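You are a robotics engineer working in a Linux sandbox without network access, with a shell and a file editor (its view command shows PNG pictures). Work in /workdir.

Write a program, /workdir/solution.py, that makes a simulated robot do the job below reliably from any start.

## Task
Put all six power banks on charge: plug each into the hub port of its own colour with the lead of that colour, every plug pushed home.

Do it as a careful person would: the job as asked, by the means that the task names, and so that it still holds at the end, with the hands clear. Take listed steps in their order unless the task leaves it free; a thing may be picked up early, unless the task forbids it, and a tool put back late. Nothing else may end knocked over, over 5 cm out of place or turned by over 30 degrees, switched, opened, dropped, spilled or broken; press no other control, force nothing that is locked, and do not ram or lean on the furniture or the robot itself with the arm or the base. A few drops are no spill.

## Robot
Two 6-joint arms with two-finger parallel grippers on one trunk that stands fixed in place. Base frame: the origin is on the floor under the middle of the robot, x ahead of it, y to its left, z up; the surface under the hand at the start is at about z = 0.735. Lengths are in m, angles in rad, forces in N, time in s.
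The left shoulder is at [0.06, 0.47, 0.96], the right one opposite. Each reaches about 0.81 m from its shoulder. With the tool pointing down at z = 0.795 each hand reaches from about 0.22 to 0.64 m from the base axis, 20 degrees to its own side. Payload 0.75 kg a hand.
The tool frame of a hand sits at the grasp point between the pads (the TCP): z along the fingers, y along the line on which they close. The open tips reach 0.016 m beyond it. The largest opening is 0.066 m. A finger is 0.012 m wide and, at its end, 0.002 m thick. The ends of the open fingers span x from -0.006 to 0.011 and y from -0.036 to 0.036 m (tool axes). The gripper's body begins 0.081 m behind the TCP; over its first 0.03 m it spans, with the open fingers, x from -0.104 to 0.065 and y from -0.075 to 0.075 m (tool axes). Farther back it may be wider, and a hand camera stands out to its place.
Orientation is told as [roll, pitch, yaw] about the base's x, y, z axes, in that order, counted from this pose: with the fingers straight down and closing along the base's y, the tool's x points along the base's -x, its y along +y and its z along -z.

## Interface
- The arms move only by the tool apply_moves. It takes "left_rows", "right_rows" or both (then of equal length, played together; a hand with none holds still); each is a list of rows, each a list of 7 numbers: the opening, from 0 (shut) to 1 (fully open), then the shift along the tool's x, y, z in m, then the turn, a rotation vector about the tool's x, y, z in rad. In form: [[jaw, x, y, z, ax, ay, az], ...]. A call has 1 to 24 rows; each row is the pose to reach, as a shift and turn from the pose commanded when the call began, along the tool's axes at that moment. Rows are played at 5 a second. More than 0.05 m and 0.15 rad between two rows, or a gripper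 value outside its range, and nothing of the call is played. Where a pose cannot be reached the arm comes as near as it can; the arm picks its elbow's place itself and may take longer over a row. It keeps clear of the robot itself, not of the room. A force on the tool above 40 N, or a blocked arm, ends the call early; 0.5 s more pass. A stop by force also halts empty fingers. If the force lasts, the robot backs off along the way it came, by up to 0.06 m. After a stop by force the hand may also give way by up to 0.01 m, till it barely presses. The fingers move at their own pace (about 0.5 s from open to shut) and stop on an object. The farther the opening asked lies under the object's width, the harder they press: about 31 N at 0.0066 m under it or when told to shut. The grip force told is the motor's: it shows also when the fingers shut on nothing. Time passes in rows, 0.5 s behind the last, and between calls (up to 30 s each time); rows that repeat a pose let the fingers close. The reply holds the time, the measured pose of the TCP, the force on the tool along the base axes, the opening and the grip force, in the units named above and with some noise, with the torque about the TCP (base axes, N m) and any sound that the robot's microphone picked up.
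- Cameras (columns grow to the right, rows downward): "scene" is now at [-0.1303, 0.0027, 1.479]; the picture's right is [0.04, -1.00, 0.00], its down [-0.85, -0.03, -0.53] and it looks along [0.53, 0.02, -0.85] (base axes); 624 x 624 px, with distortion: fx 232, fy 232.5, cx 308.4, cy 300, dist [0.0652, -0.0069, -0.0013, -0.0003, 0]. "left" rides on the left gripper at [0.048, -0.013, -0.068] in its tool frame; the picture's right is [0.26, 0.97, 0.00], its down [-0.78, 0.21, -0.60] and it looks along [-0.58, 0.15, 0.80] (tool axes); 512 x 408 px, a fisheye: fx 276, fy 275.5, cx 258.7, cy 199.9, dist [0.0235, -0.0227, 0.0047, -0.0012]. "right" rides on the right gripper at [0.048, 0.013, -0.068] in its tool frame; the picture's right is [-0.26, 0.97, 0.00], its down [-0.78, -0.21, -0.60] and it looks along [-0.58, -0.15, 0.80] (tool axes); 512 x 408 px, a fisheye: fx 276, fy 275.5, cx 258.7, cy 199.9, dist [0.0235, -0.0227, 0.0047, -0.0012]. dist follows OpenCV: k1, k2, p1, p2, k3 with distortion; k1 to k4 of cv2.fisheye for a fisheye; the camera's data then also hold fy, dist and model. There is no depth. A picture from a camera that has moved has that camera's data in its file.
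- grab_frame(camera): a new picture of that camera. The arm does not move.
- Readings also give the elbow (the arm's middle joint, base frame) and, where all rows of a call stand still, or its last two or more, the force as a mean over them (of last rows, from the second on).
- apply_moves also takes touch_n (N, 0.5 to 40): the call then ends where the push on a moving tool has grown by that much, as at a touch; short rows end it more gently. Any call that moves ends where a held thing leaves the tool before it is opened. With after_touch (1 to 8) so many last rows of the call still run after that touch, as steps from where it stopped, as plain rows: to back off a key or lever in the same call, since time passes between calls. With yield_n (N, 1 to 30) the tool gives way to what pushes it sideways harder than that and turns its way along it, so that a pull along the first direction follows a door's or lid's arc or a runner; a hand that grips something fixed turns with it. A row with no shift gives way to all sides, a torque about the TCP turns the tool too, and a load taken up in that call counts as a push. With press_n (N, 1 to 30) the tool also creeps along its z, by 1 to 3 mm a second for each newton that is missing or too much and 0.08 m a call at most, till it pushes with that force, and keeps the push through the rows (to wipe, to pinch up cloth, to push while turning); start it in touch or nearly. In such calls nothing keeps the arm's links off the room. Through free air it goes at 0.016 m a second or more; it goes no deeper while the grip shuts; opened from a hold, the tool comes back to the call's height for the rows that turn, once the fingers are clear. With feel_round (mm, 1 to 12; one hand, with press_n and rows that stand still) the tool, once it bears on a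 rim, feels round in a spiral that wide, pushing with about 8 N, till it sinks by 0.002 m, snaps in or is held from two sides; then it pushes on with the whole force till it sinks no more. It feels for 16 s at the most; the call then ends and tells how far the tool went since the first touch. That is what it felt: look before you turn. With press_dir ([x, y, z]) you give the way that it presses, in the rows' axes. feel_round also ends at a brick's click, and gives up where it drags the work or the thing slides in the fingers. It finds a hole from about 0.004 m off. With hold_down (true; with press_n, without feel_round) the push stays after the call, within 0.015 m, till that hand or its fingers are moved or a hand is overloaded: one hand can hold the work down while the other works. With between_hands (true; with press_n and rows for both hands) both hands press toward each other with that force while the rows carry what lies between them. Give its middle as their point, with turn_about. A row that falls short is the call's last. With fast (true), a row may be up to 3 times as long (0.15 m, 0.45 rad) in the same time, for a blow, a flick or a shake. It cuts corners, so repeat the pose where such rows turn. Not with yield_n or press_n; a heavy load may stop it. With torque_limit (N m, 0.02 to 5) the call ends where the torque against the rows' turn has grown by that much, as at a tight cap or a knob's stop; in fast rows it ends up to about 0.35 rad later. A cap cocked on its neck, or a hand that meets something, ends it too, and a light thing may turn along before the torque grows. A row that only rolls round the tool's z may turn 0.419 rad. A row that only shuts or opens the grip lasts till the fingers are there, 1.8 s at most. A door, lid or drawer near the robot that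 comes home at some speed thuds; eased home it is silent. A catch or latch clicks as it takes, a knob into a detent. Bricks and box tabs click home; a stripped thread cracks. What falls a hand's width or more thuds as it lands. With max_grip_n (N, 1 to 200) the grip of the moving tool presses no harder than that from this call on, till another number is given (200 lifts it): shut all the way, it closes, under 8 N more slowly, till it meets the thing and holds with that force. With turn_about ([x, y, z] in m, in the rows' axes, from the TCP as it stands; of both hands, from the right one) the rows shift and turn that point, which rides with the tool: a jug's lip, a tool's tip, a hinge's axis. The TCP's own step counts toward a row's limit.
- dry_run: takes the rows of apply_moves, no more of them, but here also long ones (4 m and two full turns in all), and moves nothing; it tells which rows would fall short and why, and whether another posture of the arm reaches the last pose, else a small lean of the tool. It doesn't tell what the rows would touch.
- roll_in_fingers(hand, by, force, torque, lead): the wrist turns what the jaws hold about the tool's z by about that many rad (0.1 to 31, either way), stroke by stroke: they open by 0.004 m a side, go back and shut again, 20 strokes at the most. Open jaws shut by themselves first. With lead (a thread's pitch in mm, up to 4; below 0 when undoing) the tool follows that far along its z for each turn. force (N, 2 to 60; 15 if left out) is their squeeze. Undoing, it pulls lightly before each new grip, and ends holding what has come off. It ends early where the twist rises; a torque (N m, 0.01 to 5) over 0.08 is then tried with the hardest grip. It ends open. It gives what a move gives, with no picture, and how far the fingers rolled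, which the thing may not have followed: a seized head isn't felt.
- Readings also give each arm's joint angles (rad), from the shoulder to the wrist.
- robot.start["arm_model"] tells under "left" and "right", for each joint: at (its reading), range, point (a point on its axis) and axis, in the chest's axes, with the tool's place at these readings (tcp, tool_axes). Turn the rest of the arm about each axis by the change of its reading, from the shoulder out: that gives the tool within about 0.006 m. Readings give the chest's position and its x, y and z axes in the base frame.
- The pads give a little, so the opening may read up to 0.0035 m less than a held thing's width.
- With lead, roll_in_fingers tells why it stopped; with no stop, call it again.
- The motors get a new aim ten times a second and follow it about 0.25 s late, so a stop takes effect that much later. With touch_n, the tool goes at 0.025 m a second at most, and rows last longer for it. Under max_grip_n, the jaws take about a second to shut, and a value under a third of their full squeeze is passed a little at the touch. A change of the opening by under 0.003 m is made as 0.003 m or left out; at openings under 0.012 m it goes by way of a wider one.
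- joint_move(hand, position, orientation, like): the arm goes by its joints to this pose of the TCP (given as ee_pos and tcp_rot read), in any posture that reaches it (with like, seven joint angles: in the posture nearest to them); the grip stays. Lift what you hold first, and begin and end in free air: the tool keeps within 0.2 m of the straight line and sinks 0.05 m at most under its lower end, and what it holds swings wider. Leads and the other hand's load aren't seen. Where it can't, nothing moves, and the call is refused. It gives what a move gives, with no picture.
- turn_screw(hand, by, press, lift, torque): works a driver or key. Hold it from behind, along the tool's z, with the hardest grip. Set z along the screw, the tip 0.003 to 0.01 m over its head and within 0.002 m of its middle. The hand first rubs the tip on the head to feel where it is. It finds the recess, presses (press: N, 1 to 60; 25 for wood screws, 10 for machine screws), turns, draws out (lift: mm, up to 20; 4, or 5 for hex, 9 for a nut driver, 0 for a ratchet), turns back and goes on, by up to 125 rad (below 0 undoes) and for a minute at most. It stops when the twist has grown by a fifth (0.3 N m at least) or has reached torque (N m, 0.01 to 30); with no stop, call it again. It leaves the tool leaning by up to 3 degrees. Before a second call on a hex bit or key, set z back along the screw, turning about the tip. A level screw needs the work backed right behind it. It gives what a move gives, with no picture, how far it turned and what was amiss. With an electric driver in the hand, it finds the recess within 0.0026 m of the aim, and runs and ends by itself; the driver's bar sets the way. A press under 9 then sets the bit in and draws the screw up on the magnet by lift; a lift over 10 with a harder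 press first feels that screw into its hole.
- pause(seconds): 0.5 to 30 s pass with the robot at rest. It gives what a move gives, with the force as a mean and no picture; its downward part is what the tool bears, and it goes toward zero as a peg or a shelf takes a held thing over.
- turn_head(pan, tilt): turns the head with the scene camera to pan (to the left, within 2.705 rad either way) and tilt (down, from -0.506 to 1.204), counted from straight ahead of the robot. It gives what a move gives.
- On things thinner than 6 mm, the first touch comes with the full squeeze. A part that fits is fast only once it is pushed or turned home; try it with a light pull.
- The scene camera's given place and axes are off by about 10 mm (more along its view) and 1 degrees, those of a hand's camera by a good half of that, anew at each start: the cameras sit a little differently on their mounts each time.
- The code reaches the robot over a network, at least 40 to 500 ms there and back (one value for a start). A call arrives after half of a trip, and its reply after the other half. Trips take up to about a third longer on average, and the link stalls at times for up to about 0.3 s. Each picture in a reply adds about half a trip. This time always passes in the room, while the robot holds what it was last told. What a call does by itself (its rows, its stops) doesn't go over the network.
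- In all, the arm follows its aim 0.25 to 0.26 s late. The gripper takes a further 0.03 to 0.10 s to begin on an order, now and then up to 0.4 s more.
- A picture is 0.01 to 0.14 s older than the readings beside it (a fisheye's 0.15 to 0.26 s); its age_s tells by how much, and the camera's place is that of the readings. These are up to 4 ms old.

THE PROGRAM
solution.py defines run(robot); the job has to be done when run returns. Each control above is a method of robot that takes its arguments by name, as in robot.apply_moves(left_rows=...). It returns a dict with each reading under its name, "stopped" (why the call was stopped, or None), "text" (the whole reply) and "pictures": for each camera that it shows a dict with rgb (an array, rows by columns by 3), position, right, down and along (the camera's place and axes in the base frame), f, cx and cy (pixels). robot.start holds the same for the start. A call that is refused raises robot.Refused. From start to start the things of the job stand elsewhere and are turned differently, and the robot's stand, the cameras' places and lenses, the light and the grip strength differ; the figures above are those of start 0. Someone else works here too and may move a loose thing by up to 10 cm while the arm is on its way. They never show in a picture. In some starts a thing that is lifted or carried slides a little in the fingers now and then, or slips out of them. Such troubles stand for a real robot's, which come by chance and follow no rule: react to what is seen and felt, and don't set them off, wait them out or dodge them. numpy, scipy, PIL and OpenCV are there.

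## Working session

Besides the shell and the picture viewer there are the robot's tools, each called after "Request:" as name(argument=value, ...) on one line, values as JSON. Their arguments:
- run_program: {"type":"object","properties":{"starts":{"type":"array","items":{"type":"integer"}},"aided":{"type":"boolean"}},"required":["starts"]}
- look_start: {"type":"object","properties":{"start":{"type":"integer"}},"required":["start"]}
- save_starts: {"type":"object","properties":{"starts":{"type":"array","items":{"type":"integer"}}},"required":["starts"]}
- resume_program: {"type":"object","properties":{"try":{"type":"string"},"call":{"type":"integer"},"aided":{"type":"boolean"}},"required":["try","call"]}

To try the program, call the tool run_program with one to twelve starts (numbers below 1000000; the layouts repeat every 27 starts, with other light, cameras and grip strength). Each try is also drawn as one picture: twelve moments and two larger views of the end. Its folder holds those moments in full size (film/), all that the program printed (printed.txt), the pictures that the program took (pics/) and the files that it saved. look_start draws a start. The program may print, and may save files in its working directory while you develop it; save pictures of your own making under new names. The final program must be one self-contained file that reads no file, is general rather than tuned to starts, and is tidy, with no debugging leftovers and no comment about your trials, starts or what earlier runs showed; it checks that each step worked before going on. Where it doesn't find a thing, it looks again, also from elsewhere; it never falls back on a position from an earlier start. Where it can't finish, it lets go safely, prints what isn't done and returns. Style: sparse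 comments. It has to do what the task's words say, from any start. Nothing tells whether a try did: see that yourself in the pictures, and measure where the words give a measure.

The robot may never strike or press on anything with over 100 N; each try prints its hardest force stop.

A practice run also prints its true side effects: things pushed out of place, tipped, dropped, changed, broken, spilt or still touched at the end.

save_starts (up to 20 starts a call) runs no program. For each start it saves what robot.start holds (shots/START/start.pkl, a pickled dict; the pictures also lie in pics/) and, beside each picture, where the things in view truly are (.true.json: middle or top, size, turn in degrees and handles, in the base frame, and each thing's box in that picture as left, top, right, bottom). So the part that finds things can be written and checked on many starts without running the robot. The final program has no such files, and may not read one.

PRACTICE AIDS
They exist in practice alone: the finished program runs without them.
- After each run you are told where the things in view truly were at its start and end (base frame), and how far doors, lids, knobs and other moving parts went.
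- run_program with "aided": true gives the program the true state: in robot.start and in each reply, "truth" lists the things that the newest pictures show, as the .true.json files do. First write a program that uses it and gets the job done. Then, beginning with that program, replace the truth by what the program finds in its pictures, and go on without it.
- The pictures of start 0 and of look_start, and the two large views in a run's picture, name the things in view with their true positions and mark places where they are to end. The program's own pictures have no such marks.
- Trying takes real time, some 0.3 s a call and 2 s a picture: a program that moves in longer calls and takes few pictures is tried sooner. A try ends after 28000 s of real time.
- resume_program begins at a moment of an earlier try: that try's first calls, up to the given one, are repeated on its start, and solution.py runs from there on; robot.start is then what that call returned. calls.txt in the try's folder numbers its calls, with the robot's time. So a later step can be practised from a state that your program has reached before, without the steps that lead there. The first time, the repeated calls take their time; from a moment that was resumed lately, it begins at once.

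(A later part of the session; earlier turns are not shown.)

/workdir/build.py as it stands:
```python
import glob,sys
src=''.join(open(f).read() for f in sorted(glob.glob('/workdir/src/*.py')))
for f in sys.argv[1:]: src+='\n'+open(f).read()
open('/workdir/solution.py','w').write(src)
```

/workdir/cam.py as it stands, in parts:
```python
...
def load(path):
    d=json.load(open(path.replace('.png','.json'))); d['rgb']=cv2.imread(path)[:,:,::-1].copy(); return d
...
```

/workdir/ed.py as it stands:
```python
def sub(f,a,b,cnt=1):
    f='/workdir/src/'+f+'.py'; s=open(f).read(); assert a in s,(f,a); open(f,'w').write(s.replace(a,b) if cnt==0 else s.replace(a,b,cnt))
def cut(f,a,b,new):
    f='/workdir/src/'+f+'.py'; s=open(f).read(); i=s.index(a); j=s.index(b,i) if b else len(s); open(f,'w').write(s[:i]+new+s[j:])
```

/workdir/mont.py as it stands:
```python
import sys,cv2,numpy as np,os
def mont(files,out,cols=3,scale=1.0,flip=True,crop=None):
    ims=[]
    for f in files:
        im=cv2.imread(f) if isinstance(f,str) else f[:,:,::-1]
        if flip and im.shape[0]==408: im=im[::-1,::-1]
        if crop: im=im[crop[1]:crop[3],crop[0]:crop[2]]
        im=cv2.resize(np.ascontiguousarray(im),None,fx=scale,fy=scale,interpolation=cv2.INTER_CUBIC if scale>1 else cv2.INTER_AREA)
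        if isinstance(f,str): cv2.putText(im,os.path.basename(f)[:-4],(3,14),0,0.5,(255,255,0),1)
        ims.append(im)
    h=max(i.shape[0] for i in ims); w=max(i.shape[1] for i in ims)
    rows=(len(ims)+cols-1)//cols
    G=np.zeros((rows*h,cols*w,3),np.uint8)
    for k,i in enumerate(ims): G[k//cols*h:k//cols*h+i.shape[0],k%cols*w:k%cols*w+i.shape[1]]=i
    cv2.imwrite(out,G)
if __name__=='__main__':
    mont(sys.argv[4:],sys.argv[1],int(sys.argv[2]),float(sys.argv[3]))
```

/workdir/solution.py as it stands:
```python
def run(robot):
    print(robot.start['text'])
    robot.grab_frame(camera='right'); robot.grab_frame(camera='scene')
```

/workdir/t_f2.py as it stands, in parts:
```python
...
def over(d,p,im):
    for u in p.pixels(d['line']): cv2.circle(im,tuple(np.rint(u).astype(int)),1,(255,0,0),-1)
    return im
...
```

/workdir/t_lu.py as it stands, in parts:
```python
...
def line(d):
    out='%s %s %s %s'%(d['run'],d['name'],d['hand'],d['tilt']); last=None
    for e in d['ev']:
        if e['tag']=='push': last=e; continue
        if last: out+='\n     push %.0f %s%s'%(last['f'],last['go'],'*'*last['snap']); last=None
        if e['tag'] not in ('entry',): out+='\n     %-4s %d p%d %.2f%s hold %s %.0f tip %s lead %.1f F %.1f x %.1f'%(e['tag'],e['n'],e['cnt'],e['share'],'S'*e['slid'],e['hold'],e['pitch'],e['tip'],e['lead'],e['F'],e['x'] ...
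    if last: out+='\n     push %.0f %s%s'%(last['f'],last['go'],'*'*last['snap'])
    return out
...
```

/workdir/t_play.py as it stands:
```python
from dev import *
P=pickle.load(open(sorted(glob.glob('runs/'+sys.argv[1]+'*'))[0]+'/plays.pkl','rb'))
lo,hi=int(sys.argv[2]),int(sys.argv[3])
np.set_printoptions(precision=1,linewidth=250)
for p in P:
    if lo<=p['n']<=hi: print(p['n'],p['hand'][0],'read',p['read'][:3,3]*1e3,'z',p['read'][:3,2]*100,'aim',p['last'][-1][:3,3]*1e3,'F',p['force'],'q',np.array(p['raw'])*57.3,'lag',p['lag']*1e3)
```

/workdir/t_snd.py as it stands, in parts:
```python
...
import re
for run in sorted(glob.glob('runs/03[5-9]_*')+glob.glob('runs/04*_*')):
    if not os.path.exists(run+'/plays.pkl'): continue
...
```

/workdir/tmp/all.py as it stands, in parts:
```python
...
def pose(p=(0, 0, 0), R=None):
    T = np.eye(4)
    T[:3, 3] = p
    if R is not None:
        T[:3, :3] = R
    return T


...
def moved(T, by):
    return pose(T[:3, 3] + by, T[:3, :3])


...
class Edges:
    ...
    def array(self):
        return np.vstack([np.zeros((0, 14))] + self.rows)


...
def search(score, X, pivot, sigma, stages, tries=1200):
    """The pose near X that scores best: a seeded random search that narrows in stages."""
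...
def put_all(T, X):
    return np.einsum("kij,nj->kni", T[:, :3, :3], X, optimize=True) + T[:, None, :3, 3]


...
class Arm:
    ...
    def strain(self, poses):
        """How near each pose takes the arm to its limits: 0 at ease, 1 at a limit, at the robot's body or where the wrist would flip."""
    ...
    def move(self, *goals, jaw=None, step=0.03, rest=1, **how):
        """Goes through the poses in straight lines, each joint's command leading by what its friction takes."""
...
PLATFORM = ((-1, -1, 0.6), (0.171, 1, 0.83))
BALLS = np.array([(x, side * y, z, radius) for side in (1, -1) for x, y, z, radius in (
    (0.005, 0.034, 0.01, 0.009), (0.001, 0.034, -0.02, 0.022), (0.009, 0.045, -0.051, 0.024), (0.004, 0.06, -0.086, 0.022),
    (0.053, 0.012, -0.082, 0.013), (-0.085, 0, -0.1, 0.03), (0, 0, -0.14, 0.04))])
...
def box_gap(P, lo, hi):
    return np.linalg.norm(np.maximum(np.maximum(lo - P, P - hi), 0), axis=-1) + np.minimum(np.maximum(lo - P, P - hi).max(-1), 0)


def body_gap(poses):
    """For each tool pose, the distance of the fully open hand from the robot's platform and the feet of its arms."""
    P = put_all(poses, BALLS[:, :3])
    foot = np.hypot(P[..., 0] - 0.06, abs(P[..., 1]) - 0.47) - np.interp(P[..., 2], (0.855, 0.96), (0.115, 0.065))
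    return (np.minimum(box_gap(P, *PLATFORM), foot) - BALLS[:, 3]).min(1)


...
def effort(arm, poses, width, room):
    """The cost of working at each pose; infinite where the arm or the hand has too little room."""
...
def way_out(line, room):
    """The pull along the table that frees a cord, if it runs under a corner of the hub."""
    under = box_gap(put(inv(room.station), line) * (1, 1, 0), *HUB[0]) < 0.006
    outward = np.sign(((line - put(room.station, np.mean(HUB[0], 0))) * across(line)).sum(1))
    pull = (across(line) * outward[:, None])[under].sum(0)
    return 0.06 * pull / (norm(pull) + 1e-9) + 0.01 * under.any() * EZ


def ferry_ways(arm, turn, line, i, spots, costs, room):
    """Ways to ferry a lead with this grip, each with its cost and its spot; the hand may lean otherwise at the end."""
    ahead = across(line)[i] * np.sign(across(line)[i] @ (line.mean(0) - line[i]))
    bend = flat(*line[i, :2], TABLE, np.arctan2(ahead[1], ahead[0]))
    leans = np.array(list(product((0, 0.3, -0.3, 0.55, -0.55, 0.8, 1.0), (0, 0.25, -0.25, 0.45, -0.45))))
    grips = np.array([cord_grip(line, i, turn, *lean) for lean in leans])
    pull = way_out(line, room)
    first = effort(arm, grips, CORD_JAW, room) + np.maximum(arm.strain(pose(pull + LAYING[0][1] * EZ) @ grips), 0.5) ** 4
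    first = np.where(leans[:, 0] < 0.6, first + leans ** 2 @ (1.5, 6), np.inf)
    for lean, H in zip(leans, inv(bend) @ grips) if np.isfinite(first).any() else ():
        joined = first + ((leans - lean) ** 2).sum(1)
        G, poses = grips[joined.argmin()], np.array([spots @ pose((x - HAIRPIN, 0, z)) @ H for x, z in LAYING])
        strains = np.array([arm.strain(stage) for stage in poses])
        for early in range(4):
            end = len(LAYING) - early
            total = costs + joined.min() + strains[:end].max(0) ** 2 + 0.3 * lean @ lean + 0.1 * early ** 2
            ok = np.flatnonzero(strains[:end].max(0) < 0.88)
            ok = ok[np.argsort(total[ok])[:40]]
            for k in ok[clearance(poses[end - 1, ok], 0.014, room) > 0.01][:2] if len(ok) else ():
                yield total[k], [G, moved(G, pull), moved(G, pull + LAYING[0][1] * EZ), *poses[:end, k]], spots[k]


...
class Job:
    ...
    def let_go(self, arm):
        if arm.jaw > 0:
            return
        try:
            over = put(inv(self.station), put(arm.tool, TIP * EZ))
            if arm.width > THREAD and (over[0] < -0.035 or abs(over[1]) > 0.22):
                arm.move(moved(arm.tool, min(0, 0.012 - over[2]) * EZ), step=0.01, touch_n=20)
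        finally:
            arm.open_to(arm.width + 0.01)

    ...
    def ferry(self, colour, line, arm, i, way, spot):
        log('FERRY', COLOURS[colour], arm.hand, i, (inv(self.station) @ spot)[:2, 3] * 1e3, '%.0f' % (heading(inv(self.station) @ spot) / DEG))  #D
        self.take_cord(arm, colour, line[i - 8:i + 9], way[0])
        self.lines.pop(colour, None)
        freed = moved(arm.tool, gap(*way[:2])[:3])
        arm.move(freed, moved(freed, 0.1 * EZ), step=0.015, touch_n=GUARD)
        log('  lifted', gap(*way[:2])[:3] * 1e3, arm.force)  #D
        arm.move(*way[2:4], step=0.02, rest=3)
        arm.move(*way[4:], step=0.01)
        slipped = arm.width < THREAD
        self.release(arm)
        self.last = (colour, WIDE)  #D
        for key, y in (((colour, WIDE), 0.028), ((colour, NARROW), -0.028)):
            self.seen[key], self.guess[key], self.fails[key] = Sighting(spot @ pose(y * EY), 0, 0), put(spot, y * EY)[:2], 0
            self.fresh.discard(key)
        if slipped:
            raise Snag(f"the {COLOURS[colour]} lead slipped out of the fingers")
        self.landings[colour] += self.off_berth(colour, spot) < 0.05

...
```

View /workdir/tmp/a.png

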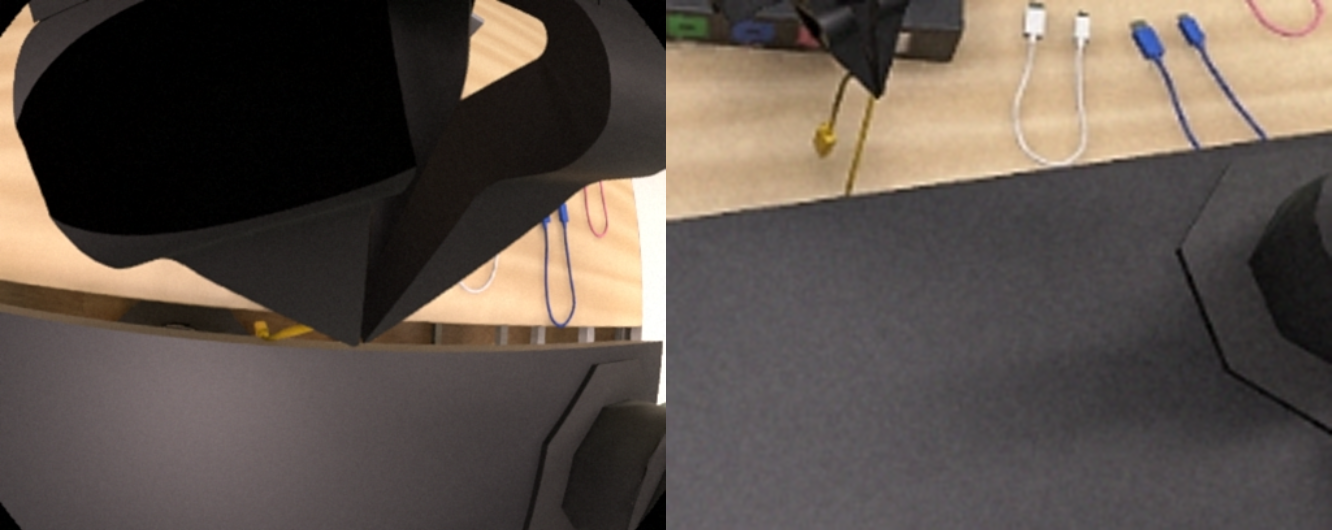

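```bash
cd /workdir; for s in 83 84 85 90 91 94 75 76 77 78 79; do python3 summ.py 041_start$s -q | grep -v "^ L[0-9]*T \[[0-9]*\] FERRY.*STEP" | grep -v "EDGE\|RESULT" | sed 's/seat([^)]*)//g' | cut -c1-210; done
```

```text
== 041_start83
 L57T  !! [45] NOTE yellow lies on red
 L54T  !! [90] NOTE draw narrow red plug 2.17 0.00 [  9.8 -28.3] bend [176.4 -34.2 737. ]
[90] rN c2.17 r 0.35 RELAY: m1 n.90 o.82 STEP rN
[237] yN c1.54 r 0.35 RELAY: m1 n.93 o.86 STEP yN
 L55T  L56T [404] FERRY blue right 28 [ -35 -104] -0 -4,5 0.94 width 2.0 STEP bW
[467] bN c0.00 r 0.45: m1 n.91 o.91 SLID al6 push<14.0,6.9>*  HOME bN
 L55T [507] FERRY pink right 27 [ -35 -145] -0 -6,4 0.92 width 0.0 !! [509] missed the pink cord
[707] wN c0.48 r 0.45: m.89 n.83 o.85 SLID al7 push<9.5,6.3>*  HOME wN
             CHECKED 12 776
== 041_start84
 L55T [45] FERRY red left 27 [-50 64] -0 -8,5 0.86 width 0.0 !! [47] missed the red cord
[145] rN c0.04 l 0.45: m.96 n.85 o.70 SLID al2 push<14.0,7.3>*  HOME rN
[262] yN c0.37 l 0.45: m.98 n.93 o.85 SLID al5 push<14.0,7.5>*  HOME yN
 L54T [309] FERRY green left 27 [-50 -33] -0 SHORT ["left hand out of reach, approached as far as the arm can: row  !! [309] the left hand was stopped
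 L53T [315] FERRY green left 26 [-50 -33] -0 -6,-5 0.84 width 0.0 !! [317] missed the green cord
 L55T  !! [342] NOTE draw wide green plug 0.31 0.00 [50.6 32.2] bend [229.6 313.9 737. ]
 !! [342] NOTE draw narrow green plug 0.20 0.00 [43.6 11.3] bend [229.6 313.9 737. ]
[342] gN c0.20 l 0.0 RELAY: m.98 n.98 o.90 STEP gN
[541] bN c0.00 r 0.45: m1 n.83 o.74 al7 push<9.5,2.> al5 push<16.0,8.1>*  HOME bN
 L53T  !! [602] NOTE white is in the lane of pink
 L56T [662] pW c0.00 r 0.45: m.95 n.73 o.68 SLID al2 push<16.0,9.3>*  HOME pW
             CHECKED 12 886
== 041_start85
 L55T  !! [152] NOTE draw wide yellow plug 1.03 0.00 [56.7 19.5] bend [182.5 217.5 737. ]
 !! [152] NOTE draw narrow yellow plug 1.51 0.00 [30.   0.5] bend [182.5 217.5 737. ]
[152] yW c1.03 l 0.12 RELAY: m.99 n.96 o.95 STEP yW
 L55T [169] FERRY yellow left 27 [-50 8] -17 SHORT ["left hand out of reach, approached as far as the arm can: row  !! [169] the left hand was stopped
[586] pN c0.00 r 0.45: m.95 n.85 o.87 SLID al4 push<18.0,6.2>*  HOME pN
[676] wN c0.00 r 0.45: m.95 n.87 o.92 SLID SLID al4 push<14.0,8.3>*  HOME wN
             CHECKED 12 741
== 041_start90
 L56T  !! [57] NOTE yellow is in the lane of red
 L56T [59] FERRY yellow left 28 [-50 -52] -0 -1,7 0.67 width 0.0 !! [61] missed the yellow cord
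 L56T  !! [80] NOTE yellow is in the lane of red
[171] rN c0.21 l 0.35: m1 n.88 o.75 SLID al2 push<16.0,8.>*  HOME rN
[275] yN c0.09 l 0.35: m1 n.91 o.75 SLID al3 push<16.0,7.6>*  HOME yN
 L56T [345] gW c0.00 l 0.45: m.97 n.75 o.65 SLID al5 push<16.0,9.4>*  HOME gW
[387] gN c0.04 l 0.45: m1 n.76 o.66 SLID al3 push<16.0,8.2>*  HOME gN
 L53T [445] bW c0.01 l 0.45: m.84 n.73 o.73 SLID SLID al3 push<18.0,1.7> al2 push<14.0,9.>*  HOME bW
 L54T  !! [553] NOTE draw wide pink plug 0.83 0.00 [56.  21.6] bend [ 193.1 -437.3  737. ]
 !! [553] NOTE draw narrow pink plug 0.72 0.00 [60.   2.4] bend [ 193.1 -437.3  737. ]
[553] pN c0.72 r 0.0 RELAY: m.92 n.98 o1 STEP pN
[762] wN c0.00 r 0.45: m.97 n.97 o.87 al5 push<9.5,2.5> al2 push<18.0,8.9>*  HOME wN
             CHECKED 12 842
== 041_start91
 L54T  L55T  !! [51] NOTE yellow is in the lane of red
 L54T  !! [53] NOTE draw wide yellow plug 1.75 0.00 [27.5 12.1] bend [205.3 152.4 737. ]
 !! [53] NOTE draw narrow yellow plug 0.35 0.00 [55.4 23. ] bend [205.3 152.4 737. ]
[53] yN c0.35 l 0.35 RELAY: m1 n.98 o.92 STEP yN
 L54T  !! [70] NOTE yellow is in the lane of red
[253] yN c0.00 l 0.45: m1 n.98 o1 SLID al3 push<18.0,8.8>*  HOME yN
 L56T  !! [492] NOTE white is in the lane of pink
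 L56T [634] wW c0.07 r 0.45: m.89 n.81 o.76 SLID al2 push<16.0,9.9>*  HOME wW
[676] wN c0.00 r 0.45: m.85 n.70 o.61 SLID SLID al5 push<16.0,5.>*  HOME wN
             CHECKED 12 751
== 041_start94
 L57T  L55T [41] FERRY red left 27 [-50 64] -0 -1,1 0.90 width 1.8 STEP rW
[107] rN c0.06 l 0.35: m1 n.93 o.93 SLID al3 push<16.0,6.2>*  HOME rN
[326] gN c0.00 r 0.45: m.98 n.79 o.80 SLID al7 push<16.0,8.6>*  HOME gN
[446] bN c0.00 r 0.45: m.95 n.85 o.72 SLID al4 push<18.0,8.9>*  HOME bN
[553] pN c0.00 r 0.45: m.88 n.85 o.74 SLID al4 push<16.0,8.4>*  HOME pN
             CHECKED 12 707
== 041_start75
 L55T  !! [384] NOTE pink lies on blue
 L54T  !! [386] NOTE draw wide pink plug 0.11 0.00 [29.9 -2.8] bend [ 346.3 -459.1  737. ]
 !! [386] NOTE draw narrow pink plug 0.11 0.00 [ 27.8 -11.2] bend [ 346.3 -459.1  737. ]
[386] pN c0.11 r 0.12 RELAY: m.90 n.98 o.97 STEP pN
 L53T  !! [404] NOTE pink lies on blue
 L54F  L54F  L55T  !! [546] NOTE white is in the lane of pink
 L55T  !! [552] NOTE pink lies on white
 L56T  !! [580] NOTE white is in the lane of pink
 L54F  L54F  L54F [590] FERRY white right 27 [ -35 -306] -17 -8,8 0.86 width 1.9 STEP wW
 L56T  L56T [704] FERRY white right 30 [ -50 -231] -17 -7,10 0.69 width 1.9 STEP wW
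[782] wN c0.00 r 0.45: m.92 n.75 o.81 SLID al3 push<16.0,4.5>*  HOME wN
             CHECKED 12 852
== 041_start76
 L56T  !! [49] NOTE yellow is in the lane of red
[319] gN c0.00 r 0.45: m1 n.81 o.83 SLID al4 push<16.0,8.7>*  HOME gN
 L54T [482] pW c0.19 r 0.35: m.95 n.83 o.77 SLID SLID SLID al5 push<14.0,8.1>*  HOME pW
 L56T [596] wW c0.71 r 0.12: m.94 n.79 o.78 SLID al3 push<16.0,9.1>*  HOME wW
[639] wN c0.13 r 0.35: m.87 n.89 o.84 SLID al3 push<12.0,6.6>*  HOME wN
             CHECKED 12 700
== 041_start77
 L54T  !! [55] NOTE yellow lies on red
[343] gN c0.14 l 0.55: m.96 n.77 o.80 SLID al2 push<18.0,8.2>*  HOME gN
[664] wN c0.73 r 0.35 RELAY: m.92[666] wN c0.00 r 0.45: m.89 n.80 o.67 SLID SLID SLID SLID al5 push<16.0,9.6>*  HOME wN
             CHECKED 12 733
== 041_start78
 L54T  !! [41] NOTE yellow is in the lane of red
 L55T  !! [43] NOTE draw wide yellow plug 1.11 0.00 [43.8 41. ] bend [185.5 -50.6 737. ]
 !! [43] NOTE draw narrow yellow plug 0.90 0.00 [54.4 25.3] bend [185.5 -50.6 737. ]
[43] yN c0.90 r 0.45 RELAY: m1 n1 o.96 STEP yN
 L55T  !! [63] NOTE yellow is in the lane of red
[250] yN c0.33 l 0.55: m1 n.87 o.78 SLID al2 push<16.0,9.4>*  HOME yN
 L55T [614] wW c0.98 r 0.12: m.93 n.90 o.81 SLID SLID al6 push<12.0,8.>*  HOME wW
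[660] wN c0.01 r 0.45: m.92 n.73 o.73 SLID al6 push<12.0,7.1>*  HOME wN
             CHECKED 12 728
== 041_start79
[335] gN c0.32 r 0.55: m1 n.81 o.80 SLID al2 push<18.0,8.2>*  HOME gN
[654] wN c0.00 r 0.45: m.93 n.67 o.75 SLID al5 push<16.0,3.9>*  HOME wN
             CHECKED 12 728
```

```bash
cd /workdir; grep -h "SHORT" runs/041_start8[45]/printed.txt runs/040_*/printed.txt runs/039_*/printed.txt| cut -c1-500; python3 t_play.py 041_start84 306 314 | cut -c1-200;  python3 t_play.py 041_start85 167 175 | cut -c1-200; cat t_guard.py
```

```text
   SHORT ["left hand out of reach, approached as far as the arm can: row 19 (row 19: the arm would meet the robot's body; short by 0.007 m and 0.0 rad)"]
   SHORT ["left hand out of reach, approached as far as the arm can: row 22 (row 22: the arm would meet the robot's body; short by 0.01 m and 0.0 rad)"]
   SHORT ["stopped in row 3 (left hand): the force on the tool changed by as much as was asked; the commanded pose now lies on the row's line, as far along as the tool got"]
   SHORT ["stopped in row 3 (left hand): the force on the tool changed by as much as was asked; the commanded pose now lies on the row's line, as far along as the tool got"]
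   SHORT ["stopped in row 2 (left hand): the force on the tool changed by as much as was asked; the commanded pose now lies on the row's line, as far along as the tool got"]
   SHORT ['heard: thud', 'stopped in row 24 (left hand): the held thing left the tool; the commanded pose is now the measured one']
   SHORT ["right hand out of reach, approached as far as the arm can: row 21 (row 21: the arm would meet the robot's body; short by 0.029 m and 0.0 rad)"]
   SHORT ['stopped in row 2 (right hand): the held thing left the tool; the commanded pose is now the measured one']
307 r read [ 360.6 -488.5 1054.3] z [  4.9  -1.1 -99.9] aim [ 360.7 -490.2 1061.3] F [ 1.8 -0.3 -4.4] q [ -3.2 -12.8   0.  105.1  -0.5  84.9  -4.6] lag [ -3.    8.6  14.3  12.8 -10.   -5.2]
308 l read [268.8 337.6 918.5] z [  7.9  -2.6 -99.7] aim [273.1 337.4 915.5] F [ 6.5 -4.9 -2. ] q [ 33.4 -16.9   0.  136.2  -1.5  56.1  32.8] lag [  9.6 -13.   -0.8  -1.1  23.    5.8]
310 l read [229.7 303.5 792.3] z [-17.1 -12.3 -97.7] aim [233.9 304.2 777.7] F [ 1.2 -1.7  3.7] q [ 34.8   8.    0.  142.5  20.3  35.3 135.7] lag [0. 0. 0. 0. 0. 0.]
311 l read [242.4 305.7 826.7] z [-15.7 -12.8 -97.9] aim [249.3 303.1 833.7] F [ 0.4 -0.5 -8.6] q [ 33.    1.8   0.  140.   16.5  43.  139.3] lag [ 9.4 16.  15.5 -3.  -9.5 14.6]
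312 l read [243.7 305.8 903.4] z [-15.1 -13.1 -98. ] aim [250.  303.6 912.4] F [ 0.6 -0.6 -7.2] q [ 32.8 -10.3   0.  134.1  12.9  60.1 145.4] lag [ 6.6 15.6 20.6  0.4 -9.6  5.4]
314 l read [256.6 333.3 903. ] z [  4.2  -0.5 -99.9] aim [255.8 333.1 904. ] F [ 0.8 -0.9  4.6] q [ 35.8 -15.    0.  137.8  -1.4  55.1  35.2] lag [-5.3  6.9 -3.   4.1  1.2 -6.8]
167 l read [354.3 278.2 882.9] z [  8.1  -0.5 -99.7] aim [357.9 276.1 888.6] F [-0.6  0.1 -7.5] q [ 34.5   6.    0.  118.6  -3.   51.5  42.5] lag [-1.6  8.4 10.2  5.8 -1.7 -3.2]
168 l read [234.4 235.3 907.7] z [   1.2   -0.9 -100. ] aim [231.1 235.  907.6] F [ 5. -7. -2.] q [ 53.6  -4.9   0.  126.3  -0.3  57.8  54.4] lag [-5.   2.7 -3.6 -7.9 -3.1 -0.3]
170 l read [225.8 295.6 790.2] z [-20.8 -21.6 -95.4] aim [222.  299.3 776.6] F [ 3.1 -1.   3.5] q [  32.4    9.2    0.   143.3   30.6   35.1 -129.5] lag [0. 0. 0. 0. 0. 0.]
171 l read [231.1 303.9 820.2] z [-21.7 -21.3 -95.3] aim [238.1 300.9 826.4] F [-1.4 -1.  -7.2] q [  30.     3.1    0.   142.    25.5   42.8 -125. ] lag [ 1.6 17.  14.3  5.9 -4.3  1.8]
172 l read [230.1 303.2 903.7] z [-21.8 -21.2 -95.3] aim [236.1 301.5 908.6] F [-0.1 -0.5 -7. ] q [  30.2  -11.     0.   135.9   19.5   61.4 -115.1] lag [ 5.7  9.5 11.9 -0.2  4.6  5.2]
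174 l read [242.7 268.9 904. ] z [  -1.     0.2 -100. ] aim [243.4 267.1 902.9] F [ 1.2 -1.5  4.4] q [ 47.4  -7.4   0.  129.9   0.5  58.   47.4] lag [ -5.6  -7.    3.    4.7   5.6 -11.8]
from dev import *
P=pickle.load(open('runs/037_start3/plays.pkl','rb'))
np.set_printoptions(precision=1,suppress=True,linewidth=200)
for p in P:
    if p['n'] in (55,56,57,58,59,60,61,64,82,83,84,85,86,90,119,120,121,122,124,125,194,200):
        T=np.array([p['read'],p['aim']]); Q=put_all(T,BALLS[:,:3])
        g=box_gap(Q,*PLATFORM)-BALLS[:,3]
        print(p['n'],p['read'][:3,3]*1e3,body_gap(T)*1e3,g.argmin(1),np.array(p['raw'])*57.3)
st=pickle.load(open('shots/3/start.pkl','rb'))
print(np.array(st['arm_model']['left']['range'])*57.3)
```

```bash
cd /workdir; cat > t_guard.py <<'EOF'
from dev import *
import re
np.set_printoptions(precision=0,suppress=True,linewidth=220)
for run in sorted(glob.glob('runs/03[3-9]_*')+glob.glob('runs/04*_*')):
    if not os.path.exists(run+'/plays.pkl'): continue
    P=pickle.load(open(run+'/plays.pkl','rb'))
    for p in P:
        t=' '.join(p['text'])
        if 'out of reach' in t:
            T=np.array([p['read'],p['last'][-1]]); Q=put_all(T,BALLS[:,:3])
            g=box_gap(Q,*PLATFORM)-BALLS[:,3]
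            foot=np.hypot(Q[..., 0] - 0.06, abs(Q[..., 1]) - 0.47) - np.interp(Q[..., 2], (0.855, 0.96), (0.115, 0.065))-BALLS[:,3]
            print(run[5:],p['n'],p['hand'][0],p['read'][:3,3]*1e3,'x',p['read'][:3,0]*100,'plat',g.min(1)*1e3,g.argmin(1),'foot',foot.min(1)*1e3,foot.argmin(1),np.array(p['raw'])*57.3,re.search(r'\(row[^)]*',t)[0][8:])
EOF
python3 t_guard.py
```

```text
037_start3 194 l [220. 315. 805.] x [ 26. -93.  27.] plat [5. 1.] [1 1] foot [40. 30.] [5 5] [ 20.  10.   0. 143.  38.  48.  91.]  the arm would meet the robot's body; short by 0.019 m and 0.0 rad
040_start57 355 r [207. -54. 836.] x [ 64. -61. -46.] plat [7. 6.] [0 0] foot [278. 260.] [1 3] [ 58.  35.   0.  88.  31.  73. -96.]  the arm would meet the robot's body; short by 0.029 m and 0.0 rad
041_start84 310 l [230. 304. 792.] x [ 47. -88.   3.] plat [11. 14.] [1 2] foot [37. 33.] [5 5] [ 35.   8.   0. 143.  20.  35. 136.]  the arm would meet the robot's body; short by 0.007 m and 0.0 rad
041_start85 170 l [226. 296. 790.] x [ 68.  67. -30.] plat [14. 10.] [8 8] foot [52. 42.] [10 10] [  32.    9.    0.  143.   31.   35. -129.]  the arm would meet the robot's body; short by 0.01 m and 0.0 rad
```

```bash
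cd /workdir; cat > t_g2.py <<'EOF'
from dev import *
np.set_printoptions(precision=0,suppress=True,linewidth=220)
for run in sorted(glob.glob('runs/03[3-9]_*')+glob.glob('runs/04*_*')):
    if not os.path.exists(run+'/plays.pkl'): continue
    P=pickle.load(open(run+'/plays.pkl','rb'))
    L=[p for p in P if p['raw'][3]*57.3>141]
    last=-9
    for p in L:
        if p['n']-last>6:
            grp=[q for q in L if 0<=q['n']-p['n']<14]; q=max(grp,key=lambda q:q['raw'][3])
            print(run[5:],q['n'],len(grp),q['hand'][0],q['read'][:3,3]*1e3,'x',q['read'][:3,0]*100,'z',q['read'][:3,2]*100,np.array(q['raw'])*57.3,body_gap(q['read'][None])*1e3,'OUT' if any('out of reach' in ' '.join(g['text']) for g in grp) else '')
        last=p['n']
st=pickle.load(open('shots/3/start.pkl','rb'))
print(np.array(st['arm_model']['left']['range'])*57.3)
print(np.array(st['arm_model']['left']['point'])*1e3)
EOF
python3 t_g2.py
```

```text
034_start14 372 1 r [ 267. -483.  909.] x [-100.   -5.   -2.] z [   2.   -4. -100.] [ -2. -22.   0. 142.  -2.  58.  -3.] [74.] 
034_start14 388 1 r [ 268. -485.  907.] x [-100.   -6.   -0.] z [   0.   -3. -100.] [ -2. -20.   0. 142.  -2.  59.  -5.] [76.] 
034_start14 602 5 r [ 347. -364.  800.] x [-86.  25. -44.] z [ 41. -16. -90.] [ 34.  10.   0. 143. -62.  24. 107.] [83.] 
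034_start14 645 6 r [ 282. -368.  763.] x [-57.  68. -45.] z [ 27. -37. -89.] [ 46.  18.   0. 144. -52.  35. 144.] [18.] 
034_start2 823 3 r [ 234. -306.  797.] x [71. 71.  3.] z [-18.  22. -96.] [ 30.   7.   0. 144.  28.  35. 140.] [22.] 
034_start2 878 7 r [ 280. -382.  762.] x [-36.  84. -40.] z [ 16. -36. -92.] [ 41.  17.   0. 143. -43.  34. 147.] [17.] 
034_start4 321 10 l [270. 492. 770.] x [-48. -83.  30.] z [-14. -26. -95.] [-17.  14.   0. 143.  20.  38.  26.] [39.] 
035_start10 558 12 r [ 295. -403.  758.] x [-43. -90.  -4.] z [  -1.    5. -100.] [ 14.  14.   0. 144.   8.  22. -58.] [49.] 
035_start13 283 13 l [231. 360. 776.] x [-44. -68.  59.] z [-35. -48. -81.] [  4.  19.   0. 144.  43.  47.  22.] [13.] 
035_start19 608 13 r [ 254. -323.  779.] x [-85. -53.   3.] z [  -5.    2. -100.] [ 35.  10.   0. 143.   6.  29.  -2.] [30.] 
035_start19 829 13 r [ 284. -516.  776.] x [-93.  37.   6.] z [  -5.    3. -100.] [-12.  10.   0. 145.   2.  29.   7.] [54.] 
035_start23 468 13 r [ 248. -484.  749.] x [-53.  80.  29.] z [-14.  26. -96.] [-17.  17.   0. 147.  24.  30.  17.] [15.] 
035_start26 724 2 r [ 212. -395.  875.] x [-100.    3.   -1.] z [   1.   -3. -100.] [ 29. -24.   0. 152.  -2.  53.  32.] [33.] 
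035_start29 506 6 r [ 275. -283.  803.] x [-90.   6. -44.] z [ 44.   1. -90.] [ 55.   6.   0. 148. -65.  23. 119.] [18.] 
035_start29 614 8 r [ 237. -357.  794.] x [-65. -76.  -3.] z [-19.  20. -96.] [ 19.   6.   0. 147.  25.  37. -52.] [20.] 
035_start7 628 13 r [ 260. -374.  769.] x [-53.  79.  30.] z [-18.  23. -96.] [ 12.  14.   0. 144.  29.  33.  42.] [32.] 
035_start8 276 13 l [301. 476. 772.] x [  9.  96. -28.] z [  0. -28. -96.] [ -14.   13.    0.  143.   31.   32. -137.] [49.] 
036_start19 248 2 r [ 251. -460.  902.] x [-100.    4.    4.] z [  -4.    4. -100.] [  1. -22.   0. 144.   3.  60.   1.] [62.] 
036_start19 248 1 r [ 251. -460.  902.] x [-100.    4.    4.] z [  -4.    4. -100.] [  1. -22.   0. 144.   3.  60.   1.] [62.] 
036_start19 268 2 r [ 244. -399.  904.] x [-100.    4.    3.] z [  -3.    3. -100.] [ 19. -21.   0. 143.   3.  59.  20.] [68.] 
037_start10 529 13 r [ 289. -406.  752.] x [-36. -93.  -2.] z [  -4.    4. -100.] [ 13.  16.   0. 144.   7.  22. -62.] [42.] 
037_start19 592 13 r [ 272. -526.  751.] x [-77.  63.   6.] z [  -5.    3. -100.] [-16.  15.   0. 147.   3.  22.  21.] [42.] 
037_start21 330 13 l [242. 374. 772.] x [ 40. -92.  -2.] z [-20.  -6. -98.] [ 21.  11.   0. 145.  13.  34. 122.] [21.] 
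037_start3 203 9 l [215. 320. 761.] x [-18.  94. -28.] z [-35. -33. -88.] [  21.   19.    0.  144.   44.   39. -102.] [-5.] OUT
037_start3 754 1 r [ 272. -483.  907.] x [-100.   -2.   -2.] z [   2.   -1. -100.] [ -3. -21.   0. 142.  -1.  58.  -4.] [79.] 
038_start12 174 13 l [248. 364. 779.] x [-76. -56.  32.] z [-25. -19. -95.] [ 16.  12.   0. 143.  24.  39.  31.] [32.] 
038_start19 525 1 r [ 265. -460.  905.] x [-100.    4.    3.] z [  -3.    3. -100.] [  1. -19.   0. 141.   2.  60.   3.] [76.] 
038_start19 546 13 r [ 274. -513.  776.] x [-78.  62.   6.] z [  -5.    3. -100.] [-12.   8.   0. 147.   2.  28.  24.] [45.] 
038_start3 612 1 r [ 273. -484.  906.] x [-100.   -2.   -3.] z [   3.   -1. -100.] [ -3. -21.   0. 142.  -1.  57.  -4.] [79.] 
038_start3 644 1 r [ 271. -484.  908.] x [-100.   -2.   -2.] z [   2.   -2. -100.] [ -3. -21.   0. 142.  -2.  58.  -3.] [77.] 
038_start3 677 12 r [ 275. -483.  910.] x [-100.   -3.   -4.] z [   4.   -2. -100.] [ -2. -21.   0. 141.  -2.  57.  -3.] [80.] 
038_start3 792 1 r [ 257. -385.  908.] x [-100.   -3.   -3.] z [   4.   -2. -100.] [ 25. -20.   0. 141.  -2.  58.  25.] [81.] 
038_start9 483 1 r [ 253. -419.  908.] x [-100.    7.   -0.] z [   1.    4. -100.] [ 12. -23.   0. 143.   3.  59.  15.] [66.] 
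038_start9 501 12 r [ 256. -419.  908.] x [-100.    7.   -0.] z [   1.    4. -100.] [ 12. -22.   0. 143.   3.  59.  15.] [69.] 
039_start16 607 3 r [ 333. -356.  803.] x [-87.  19. -46.] z [ 43. -15. -89.] [ 37.   8.   0. 145. -66.  25. 111.] [68.] 
039_start16 616 1 r [ 354. -358.  756.] x [-86.  23. -46.] z [ 43. -17. -89.] [ 35.  21.   0. 141. -85.  23. 132.] [86.] 
039_start17 484 7 r [ 305. -290.  760.] x [-89. -12. -44.] z [ 43.  10. -90.] [  45.   17.    0.  147. -117.   16.  152.] [37.] 
039_start3 343 1 l [338. 327. 804.] x [-80. -36. -48.] z [ 45.  16. -88.] [ 43.  11.   0. 141. -63.  29. 123.] [72.] 
039_start3 597 1 r [ 276. -483.  906.] x [-100.   -2.   -3.] z [   3.   -1. -100.] [ -3. -20.   0. 141.  -0.  57.  -4.] [82.] 
039_start3 624 1 r [ 273. -485.  906.] x [-100.   -2.   -3.] z [   3.   -2. -100.] [ -3. -20.   0. 142.  -1.  57.  -3.] [80.] 
039_start3 652 2 r [ 274. -483.  912.] x [-100.   -3.   -4.] z [   4.   -2. -100.] [ -3. -21.   0. 141.  -1.  58.  -4.] [79.] 
039_start3 775 1 r [ 316. -271.  804.] x [-88. -12. -46.] z [ 46.   3. -89.] [ 50.  10.   0. 142. -67.  21. 105.] [50.] 
039_start36 543 2 r [ 224. -378.  909.] x [-100.    7.   -1.] z [   1.    4. -100.] [ 28. -26.   0. 146.   2.  59.  31.] [58.] 
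039_start36 561 12 r [ 253. -419.  906.] x [-100.    7.   -0.] z [   1.    4. -100.] [ 13. -23.   0. 144.   3.  58.  15.] [66.] 
039_start41 393 1 r [ 264. -490.  907.] x [-100.   -5.   -1.] z [   1.   -1. -100.] [ -5. -22.   0. 143.  -1.  58.  -8.] [71.] 
039_start41 416 1 r [ 244. -490.  905.] x [-100.   -6.    1.] z [  -1.   -3. -100.] [ -5. -25.   0. 145.  -2.  60.  -7.] [54.] 
039_start41 432 1 r [ 268. -490.  907.] x [-100.   -6.   -1.] z [   1.   -3. -100.] [ -4. -21.   0. 142.  -2.  58.  -6.] [76.] 
039_start41 656 5 r [ 101. -644.  876.] x [-100.   -5.    0.] z [  -0.   -3. -100.] [-76. -23.   0. 151.  -1.  51. -79.] [26.] 
039_start41 668 2 r [  69. -681.  874.] x [-100.   -6.    1.] z [  -1.   -2. -100.] [-87. -16.   0. 145.  -1.  49. -90.] [25.] 
039_start41 684 7 r [ 353. -376.  762.] x [-85.  29. -43.] z [ 40. -17. -90.] [ 31.  18.   0. 143. -82.  21. 129.] [87.] 
039_start41 729 6 r [ 278. -369.  763.] x [-57.  74. -36.] z [ 20. -30. -93.] [ 42.  16.   0. 145. -45.  30. 136.] [20.] 
040_start56 19 1 r [ 326. -313.  868.] x [-88.  -3. -48.] z [ 48.   2. -88.] [ 42.  -6.   0. 144. -44.  26.  77.] [95.] 
040_start56 643 8 r [ 278. -284.  802.] x [-90.   6. -43.] z [ 43.   2. -90.] [ 54.   6.   0. 147. -65.  22. 118.] [19.] 
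040_start56 749 8 r [ 238. -359.  797.] x [58. 82.  3.] z [-20.  18. -96.] [ 19.   6.   0. 146.  23.  38. 125.] [22.] 
040_start56 772 11 r [ 310. -271.  776.] x [-84.   4. -54.] z [ 54.   2. -84.] [ 54.  17.   0. 144. -96.  25. 148.] [37.] 
040_start57 271 13 l [230. 297. 775.] x [ 36. -93.   4.] z [-17. -11. -98.] [ 37.  12.   0. 142.  21.  32. 129.] [6.] 
040_start57 609 1 r [ 277. -486.  909.] x [-100.   -3.   -4.] z [   4.   -2. -100.] [ -3. -20.   0. 141.  -1.  57.  -4.] [82.] 
040_start57 674 1 r [ 275. -484.  911.] x [-100.   -2.   -4.] z [   4.   -3. -100.] [ -2. -21.   0. 141.  -2.  58.  -3.] [80.] 
040_start57 695 13 r [ 232. -464.  782.] x [ 20.  93. -30.] z [-29. -24. -93.] [ 13.  11.   0. 145. -14.  44. 130.] [11.] 
040_start58 305 13 l [270. 488. 751.] x [-45. -84.  32.] z [-14. -28. -95.] [-17.  19.   0. 143.  24.  34.  22.] [34.] 
040_start62 163 14 l [252. 317. 772.] x [ 57.  78. -26.] z [-15. -21. -97.] [  27.   13.    0.  143.   30.   30. -126.] [31.] 
040_start63 523 1 r [ 254. -421.  906.] x [-100.    7.   -1.] z [   1.    4. -100.] [ 12. -23.   0. 144.   3.  58.  14.] [66.] 
040_start63 546 12 r [ 250. -489.  769.] x [-75.  57.  33.] z [-24.  23. -94.] [-15.  15.   0. 143.  14.  40.  10.] [33.] 
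040_start64 696 13 r [ 288. -410.  755.] x [-12. -99.  -3.] z [  -3.    3. -100.] [ 13.  15.   0. 145.   5.  22. -75.] [39.] 
040_start67 290 13 l [234. 358. 778.] x [-68. -64.  36.] z [-27. -24. -93.] [ 16.  12.   0. 145.  29.  39.  33.] [17.] 
040_start68 391 1 r [ 262. -492.  909.] x [-100.   -6.   -1.] z [   2.   -2. -100.] [ -5. -22.   0. 143.  -1.  59.  -8.] [70.] 
040_start68 409 1 r [ 265. -485.  905.] x [-100.   -6.   -1.] z [   1.   -2. -100.] [ -3. -21.   0. 143.  -1.  58.  -6.] [73.] 
040_start68 633 7 r [ 343. -367.  799.] x [-87.  24. -43.] z [ 41. -15. -90.] [ 34.   9.   0. 144. -64.  23. 108.] [78.] 
040_start68 682 5 r [ 284. -368.  765.] x [-56.  70. -45.] z [ 26. -37. -89.] [ 46.  18.   0. 143. -50.  35. 143.] [21.] 
040_start74 67 13 l [269. 340. 753.] x [-40. -88.  25.] z [-13. -22. -97.] [ 20.  18.   0. 143.  34.  27.  54.] [32.] 
041_start75 281 13 l [235. 390. 774.] x [ 15. -99.  -2.] z [-20.  -1. -98.] [ 20.  10.   0. 147.   8.  34. 112.] [9.] 
041_start77 382 13 r [ 253. -482.  772.] x [-72.  63.  30.] z [-20.  22. -95.] [-14.  13.   0. 145.  16.  38.  14.] [32.] 
041_start78 294 13 l [279. 247. 770.] x [  3.  82. -56.] z [ -0. -56. -83.] [  27.   20.    0.  143.   90.   30. -150.] [27.] 
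041_start83 428 1 r [ 276. -233.  799.] x [-85.  -2. -53.] z [ 53.   5. -85.] [ 64.  13.   0. 142. -76.  28. 132.] [7.] 
041_start83 551 2 r [ 234. -295.  860.] x [-16. -93. -32.] z [-20.  35. -91.] [ 26.  -5.   0. 142.  32.  49. -80.] [30.] 
041_start83 564 1 r [ 282. -255.  788.] x [-82.   5. -57.] z [ 57.   1. -82.] [ 63.  15.   0. 145. -86.  30. 147.] [7.] 
041_start83 661 8 r [ 239. -358.  797.] x [55. 84.  4.] z [-20.  18. -96.] [ 19.   6.   0. 146.  22.  39. 123.] [23.] 
041_start83 684 10 r [ 314. -272.  776.] x [-85.   6. -53.] z [ 53.   1. -85.] [ 53.  17.   0. 143. -94.  25. 146.] [41.] 
041_start84 310 8 l [230. 304. 792.] x [ 47. -88.   3.] z [-17. -12. -98.] [ 35.   8.   0. 143.  20.  35. 136.] [11.] OUT
041_start84 601 1 r [ 279. -484.  910.] x [-100.   -2.   -5.] z [   5.   -1. -100.] [ -3. -21.   0. 141.  -1.  56.  -4.] [83.] 
041_start84 634 12 r [ 238. -459.  781.] x [ 19.  94. -29.] z [-27. -24. -93.] [ 14.  12.   0. 145. -14.  43. 129.] [16.] 
041_start85 170 9 l [226. 296. 790.] x [ 68.  67. -30.] z [-21. -22. -95.] [  32.    9.    0.  143.   31.   35. -129.] [14.] OUT
041_start85 310 13 l [268. 491. 757.] x [-49. -81.  31.] z [-16. -26. -95.] [-17.  17.   0. 142.  20.  36.  23.] [36.] 
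041_start90 552 1 r [ 241. -421.  905.] x [-100.    7.   -1.] z [   1.    5. -100.] [ 12. -25.   0. 146.   3.  59.  15.] [54.] 
041_start90 570 12 r [ 240. -417.  906.] x [-100.    7.   -1.] z [   2.    5. -100.] [ 14. -26.   0. 146.   3.  58.  16.] [53.] 
041_start91 523 13 r [ 291. -407.  770.] x [-29. -96.  -3.] z [  -3.    4. -100.] [ 13.  12.   0. 144.   5.  26. -65.] [48.] 
041_start95 428 1 r [ 253. -487.  910.] x [-100.   -5.   -2.] z [   2.   -3. -100.] [ -3. -25.   0. 144.  -2.  59.  -5.] [60.] 
041_start95 444 1 r [ 255. -487.  908.] x [-100.   -5.   -1.] z [   1.   -3. -100.] [ -3. -24.   0. 144.  -2.  59.  -5.] [63.] 
041_start95 651 7 r [ 346. -363.  798.] x [-87.  24. -44.] z [ 41. -15. -90.] [ 34.  10.   0. 143. -63.  24. 108.] [82.] 
041_start95 695 5 r [ 278. -368.  764.] x [-54.  71. -45.] z [ 25. -37. -89.] [ 47.  18.   0. 144. -50.  35. 145.] [14.] 
[[-175.  175.]
 [-104.   70.]
 [   0.    0.]
 [   2.  178.]
 [-175.  175.]
 [-105.  126.]
 [-175.  175.]]
[[ 60. 470. -48.]
 [ 60. 470.   0.]
 [ 60. 470.   0.]
 [160. 378. 274.]
 [306. 244. 248.]
 [379. 177. 235.]
 [378. 178. 130.]]
```

```bash
cd /workdir; cat > e7.py <<'EOF'
from ed import *
sub('f_plan','''    pull = way_out(line, room)
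    first = effort(arm, grips, CORD_JAW, room) + np.maximum(arm.strain(pose(pull + LAYING[0][1] * EZ) @ grips), 0.5) ** 4
''','''    # The lift slants away from the robot's platform, whose edge could catch the hanging plugs.
    pull = way_out(line, room)
    lift = pull + (max(0, PLATFORM[1][0] + 0.11 - line[i, 0] - pull[0]), 0, LAYING[0][1])
    first = effort(arm, grips, CORD_JAW, room) + np.maximum(arm.strain(pose(lift) @ grips), 0.5) ** 4
''')
sub('f_plan','moved(G, pull + LAYING[0][1] * EZ), *poses','moved(G, lift), *poses')
sub('g_job','''        freed = moved(arm.tool, gap(*way[:2])[:3])
        arm.move(freed, moved(freed, 0.1 * EZ), step=0.015, touch_n=GUARD)
''','''        arm.move(moved(arm.tool, gap(*way[:2])[:3]), way[2], step=0.015, touch_n=GUARD)
''')
sub('g_job','arm.move(*way[2:4], step=0.02, rest=3)','arm.move(way[3], step=0.02, rest=3)')
sub('g_job','''            if arm.width > THREAD and (over[0] < -0.035 or abs(over[1]) > 0.22):
                arm.move(moved(arm.tool, min(0, 0.012 - over[2]) * EZ), step=0.01, touch_n=20)
''','''            drop, beside = max(0, over[2] - 0.012), abs(over[1]) > 0.22
            # A hanging cord is laid out to one side; lowered straight down it would kink.
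            aside = min(drop, 0.14) * (np.sign(over[1]) if beside else arm.side) * (arm.width < 0.0045)
            if arm.width > THREAD and (over[0] < -0.035 or beside):
                arm.move(moved(arm.tool, aside * self.station[:3, 1] - drop * EZ), step=0.01, touch_n=20)
''')
EOF
python3 e7.py; python3 build.py xlib.py; python3 lint.py; cat res.py
```

```text
undefined {}
unused ['SCENE', 'run']
set only []
no attr []
# python3 res.py RUN CALL [colours to work on]: builds solution.py for resuming that try at that call
import sys,pickle,subprocess,re
from dev import shots
run,call=sys.argv[1],int(sys.argv[2]); S=shots(run)
n=min(k for k in S if k>call); d=S[n]
st=pickle.load(open('shots/%d/start.pkl'%(int(re.search(r'start(\d+)',run)[1])%27),'rb'))
keep={k:st[k] for k in ('arm_model','chest position','chest axes')}
only=[int(c) for c in sys.argv[3]] if len(sys.argv)>3 else list(range(6))
open('tmp/xres.py','w').write('''
_init=Job.__init__
def init(self,robot):
    robot.start=dict(robot.start)
    print('resume keys',[k for k in ('arm_model','chest position') if k in robot.start])
    for k,v in %r.items(): robot.start.setdefault(k,v)
    _init(self,robot); self.home=%r; self.offered=%r
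    for k in self.home: self.pushes[k]=2
    for c in range(6):
        if c not in %r: self.tries[c]=25; LIMIT[0]+=25
    LIMIT[0]-=len(self.home)+6
    for a in self.arms: self.rise(a)
Job.__init__=init
'''%(keep,d['home'],d['offered'],only))
subprocess.run('python3 build.py xlib.py tmp/xres.py',shell=True); print(d['home'],d['offered'])
```

```bash
cd /workdir; sed -i 's/self.pushes\[k\]=2/self.proof[k]=3/' res.py; cp -r src tmp/src_044
```

```text
(no output)
```

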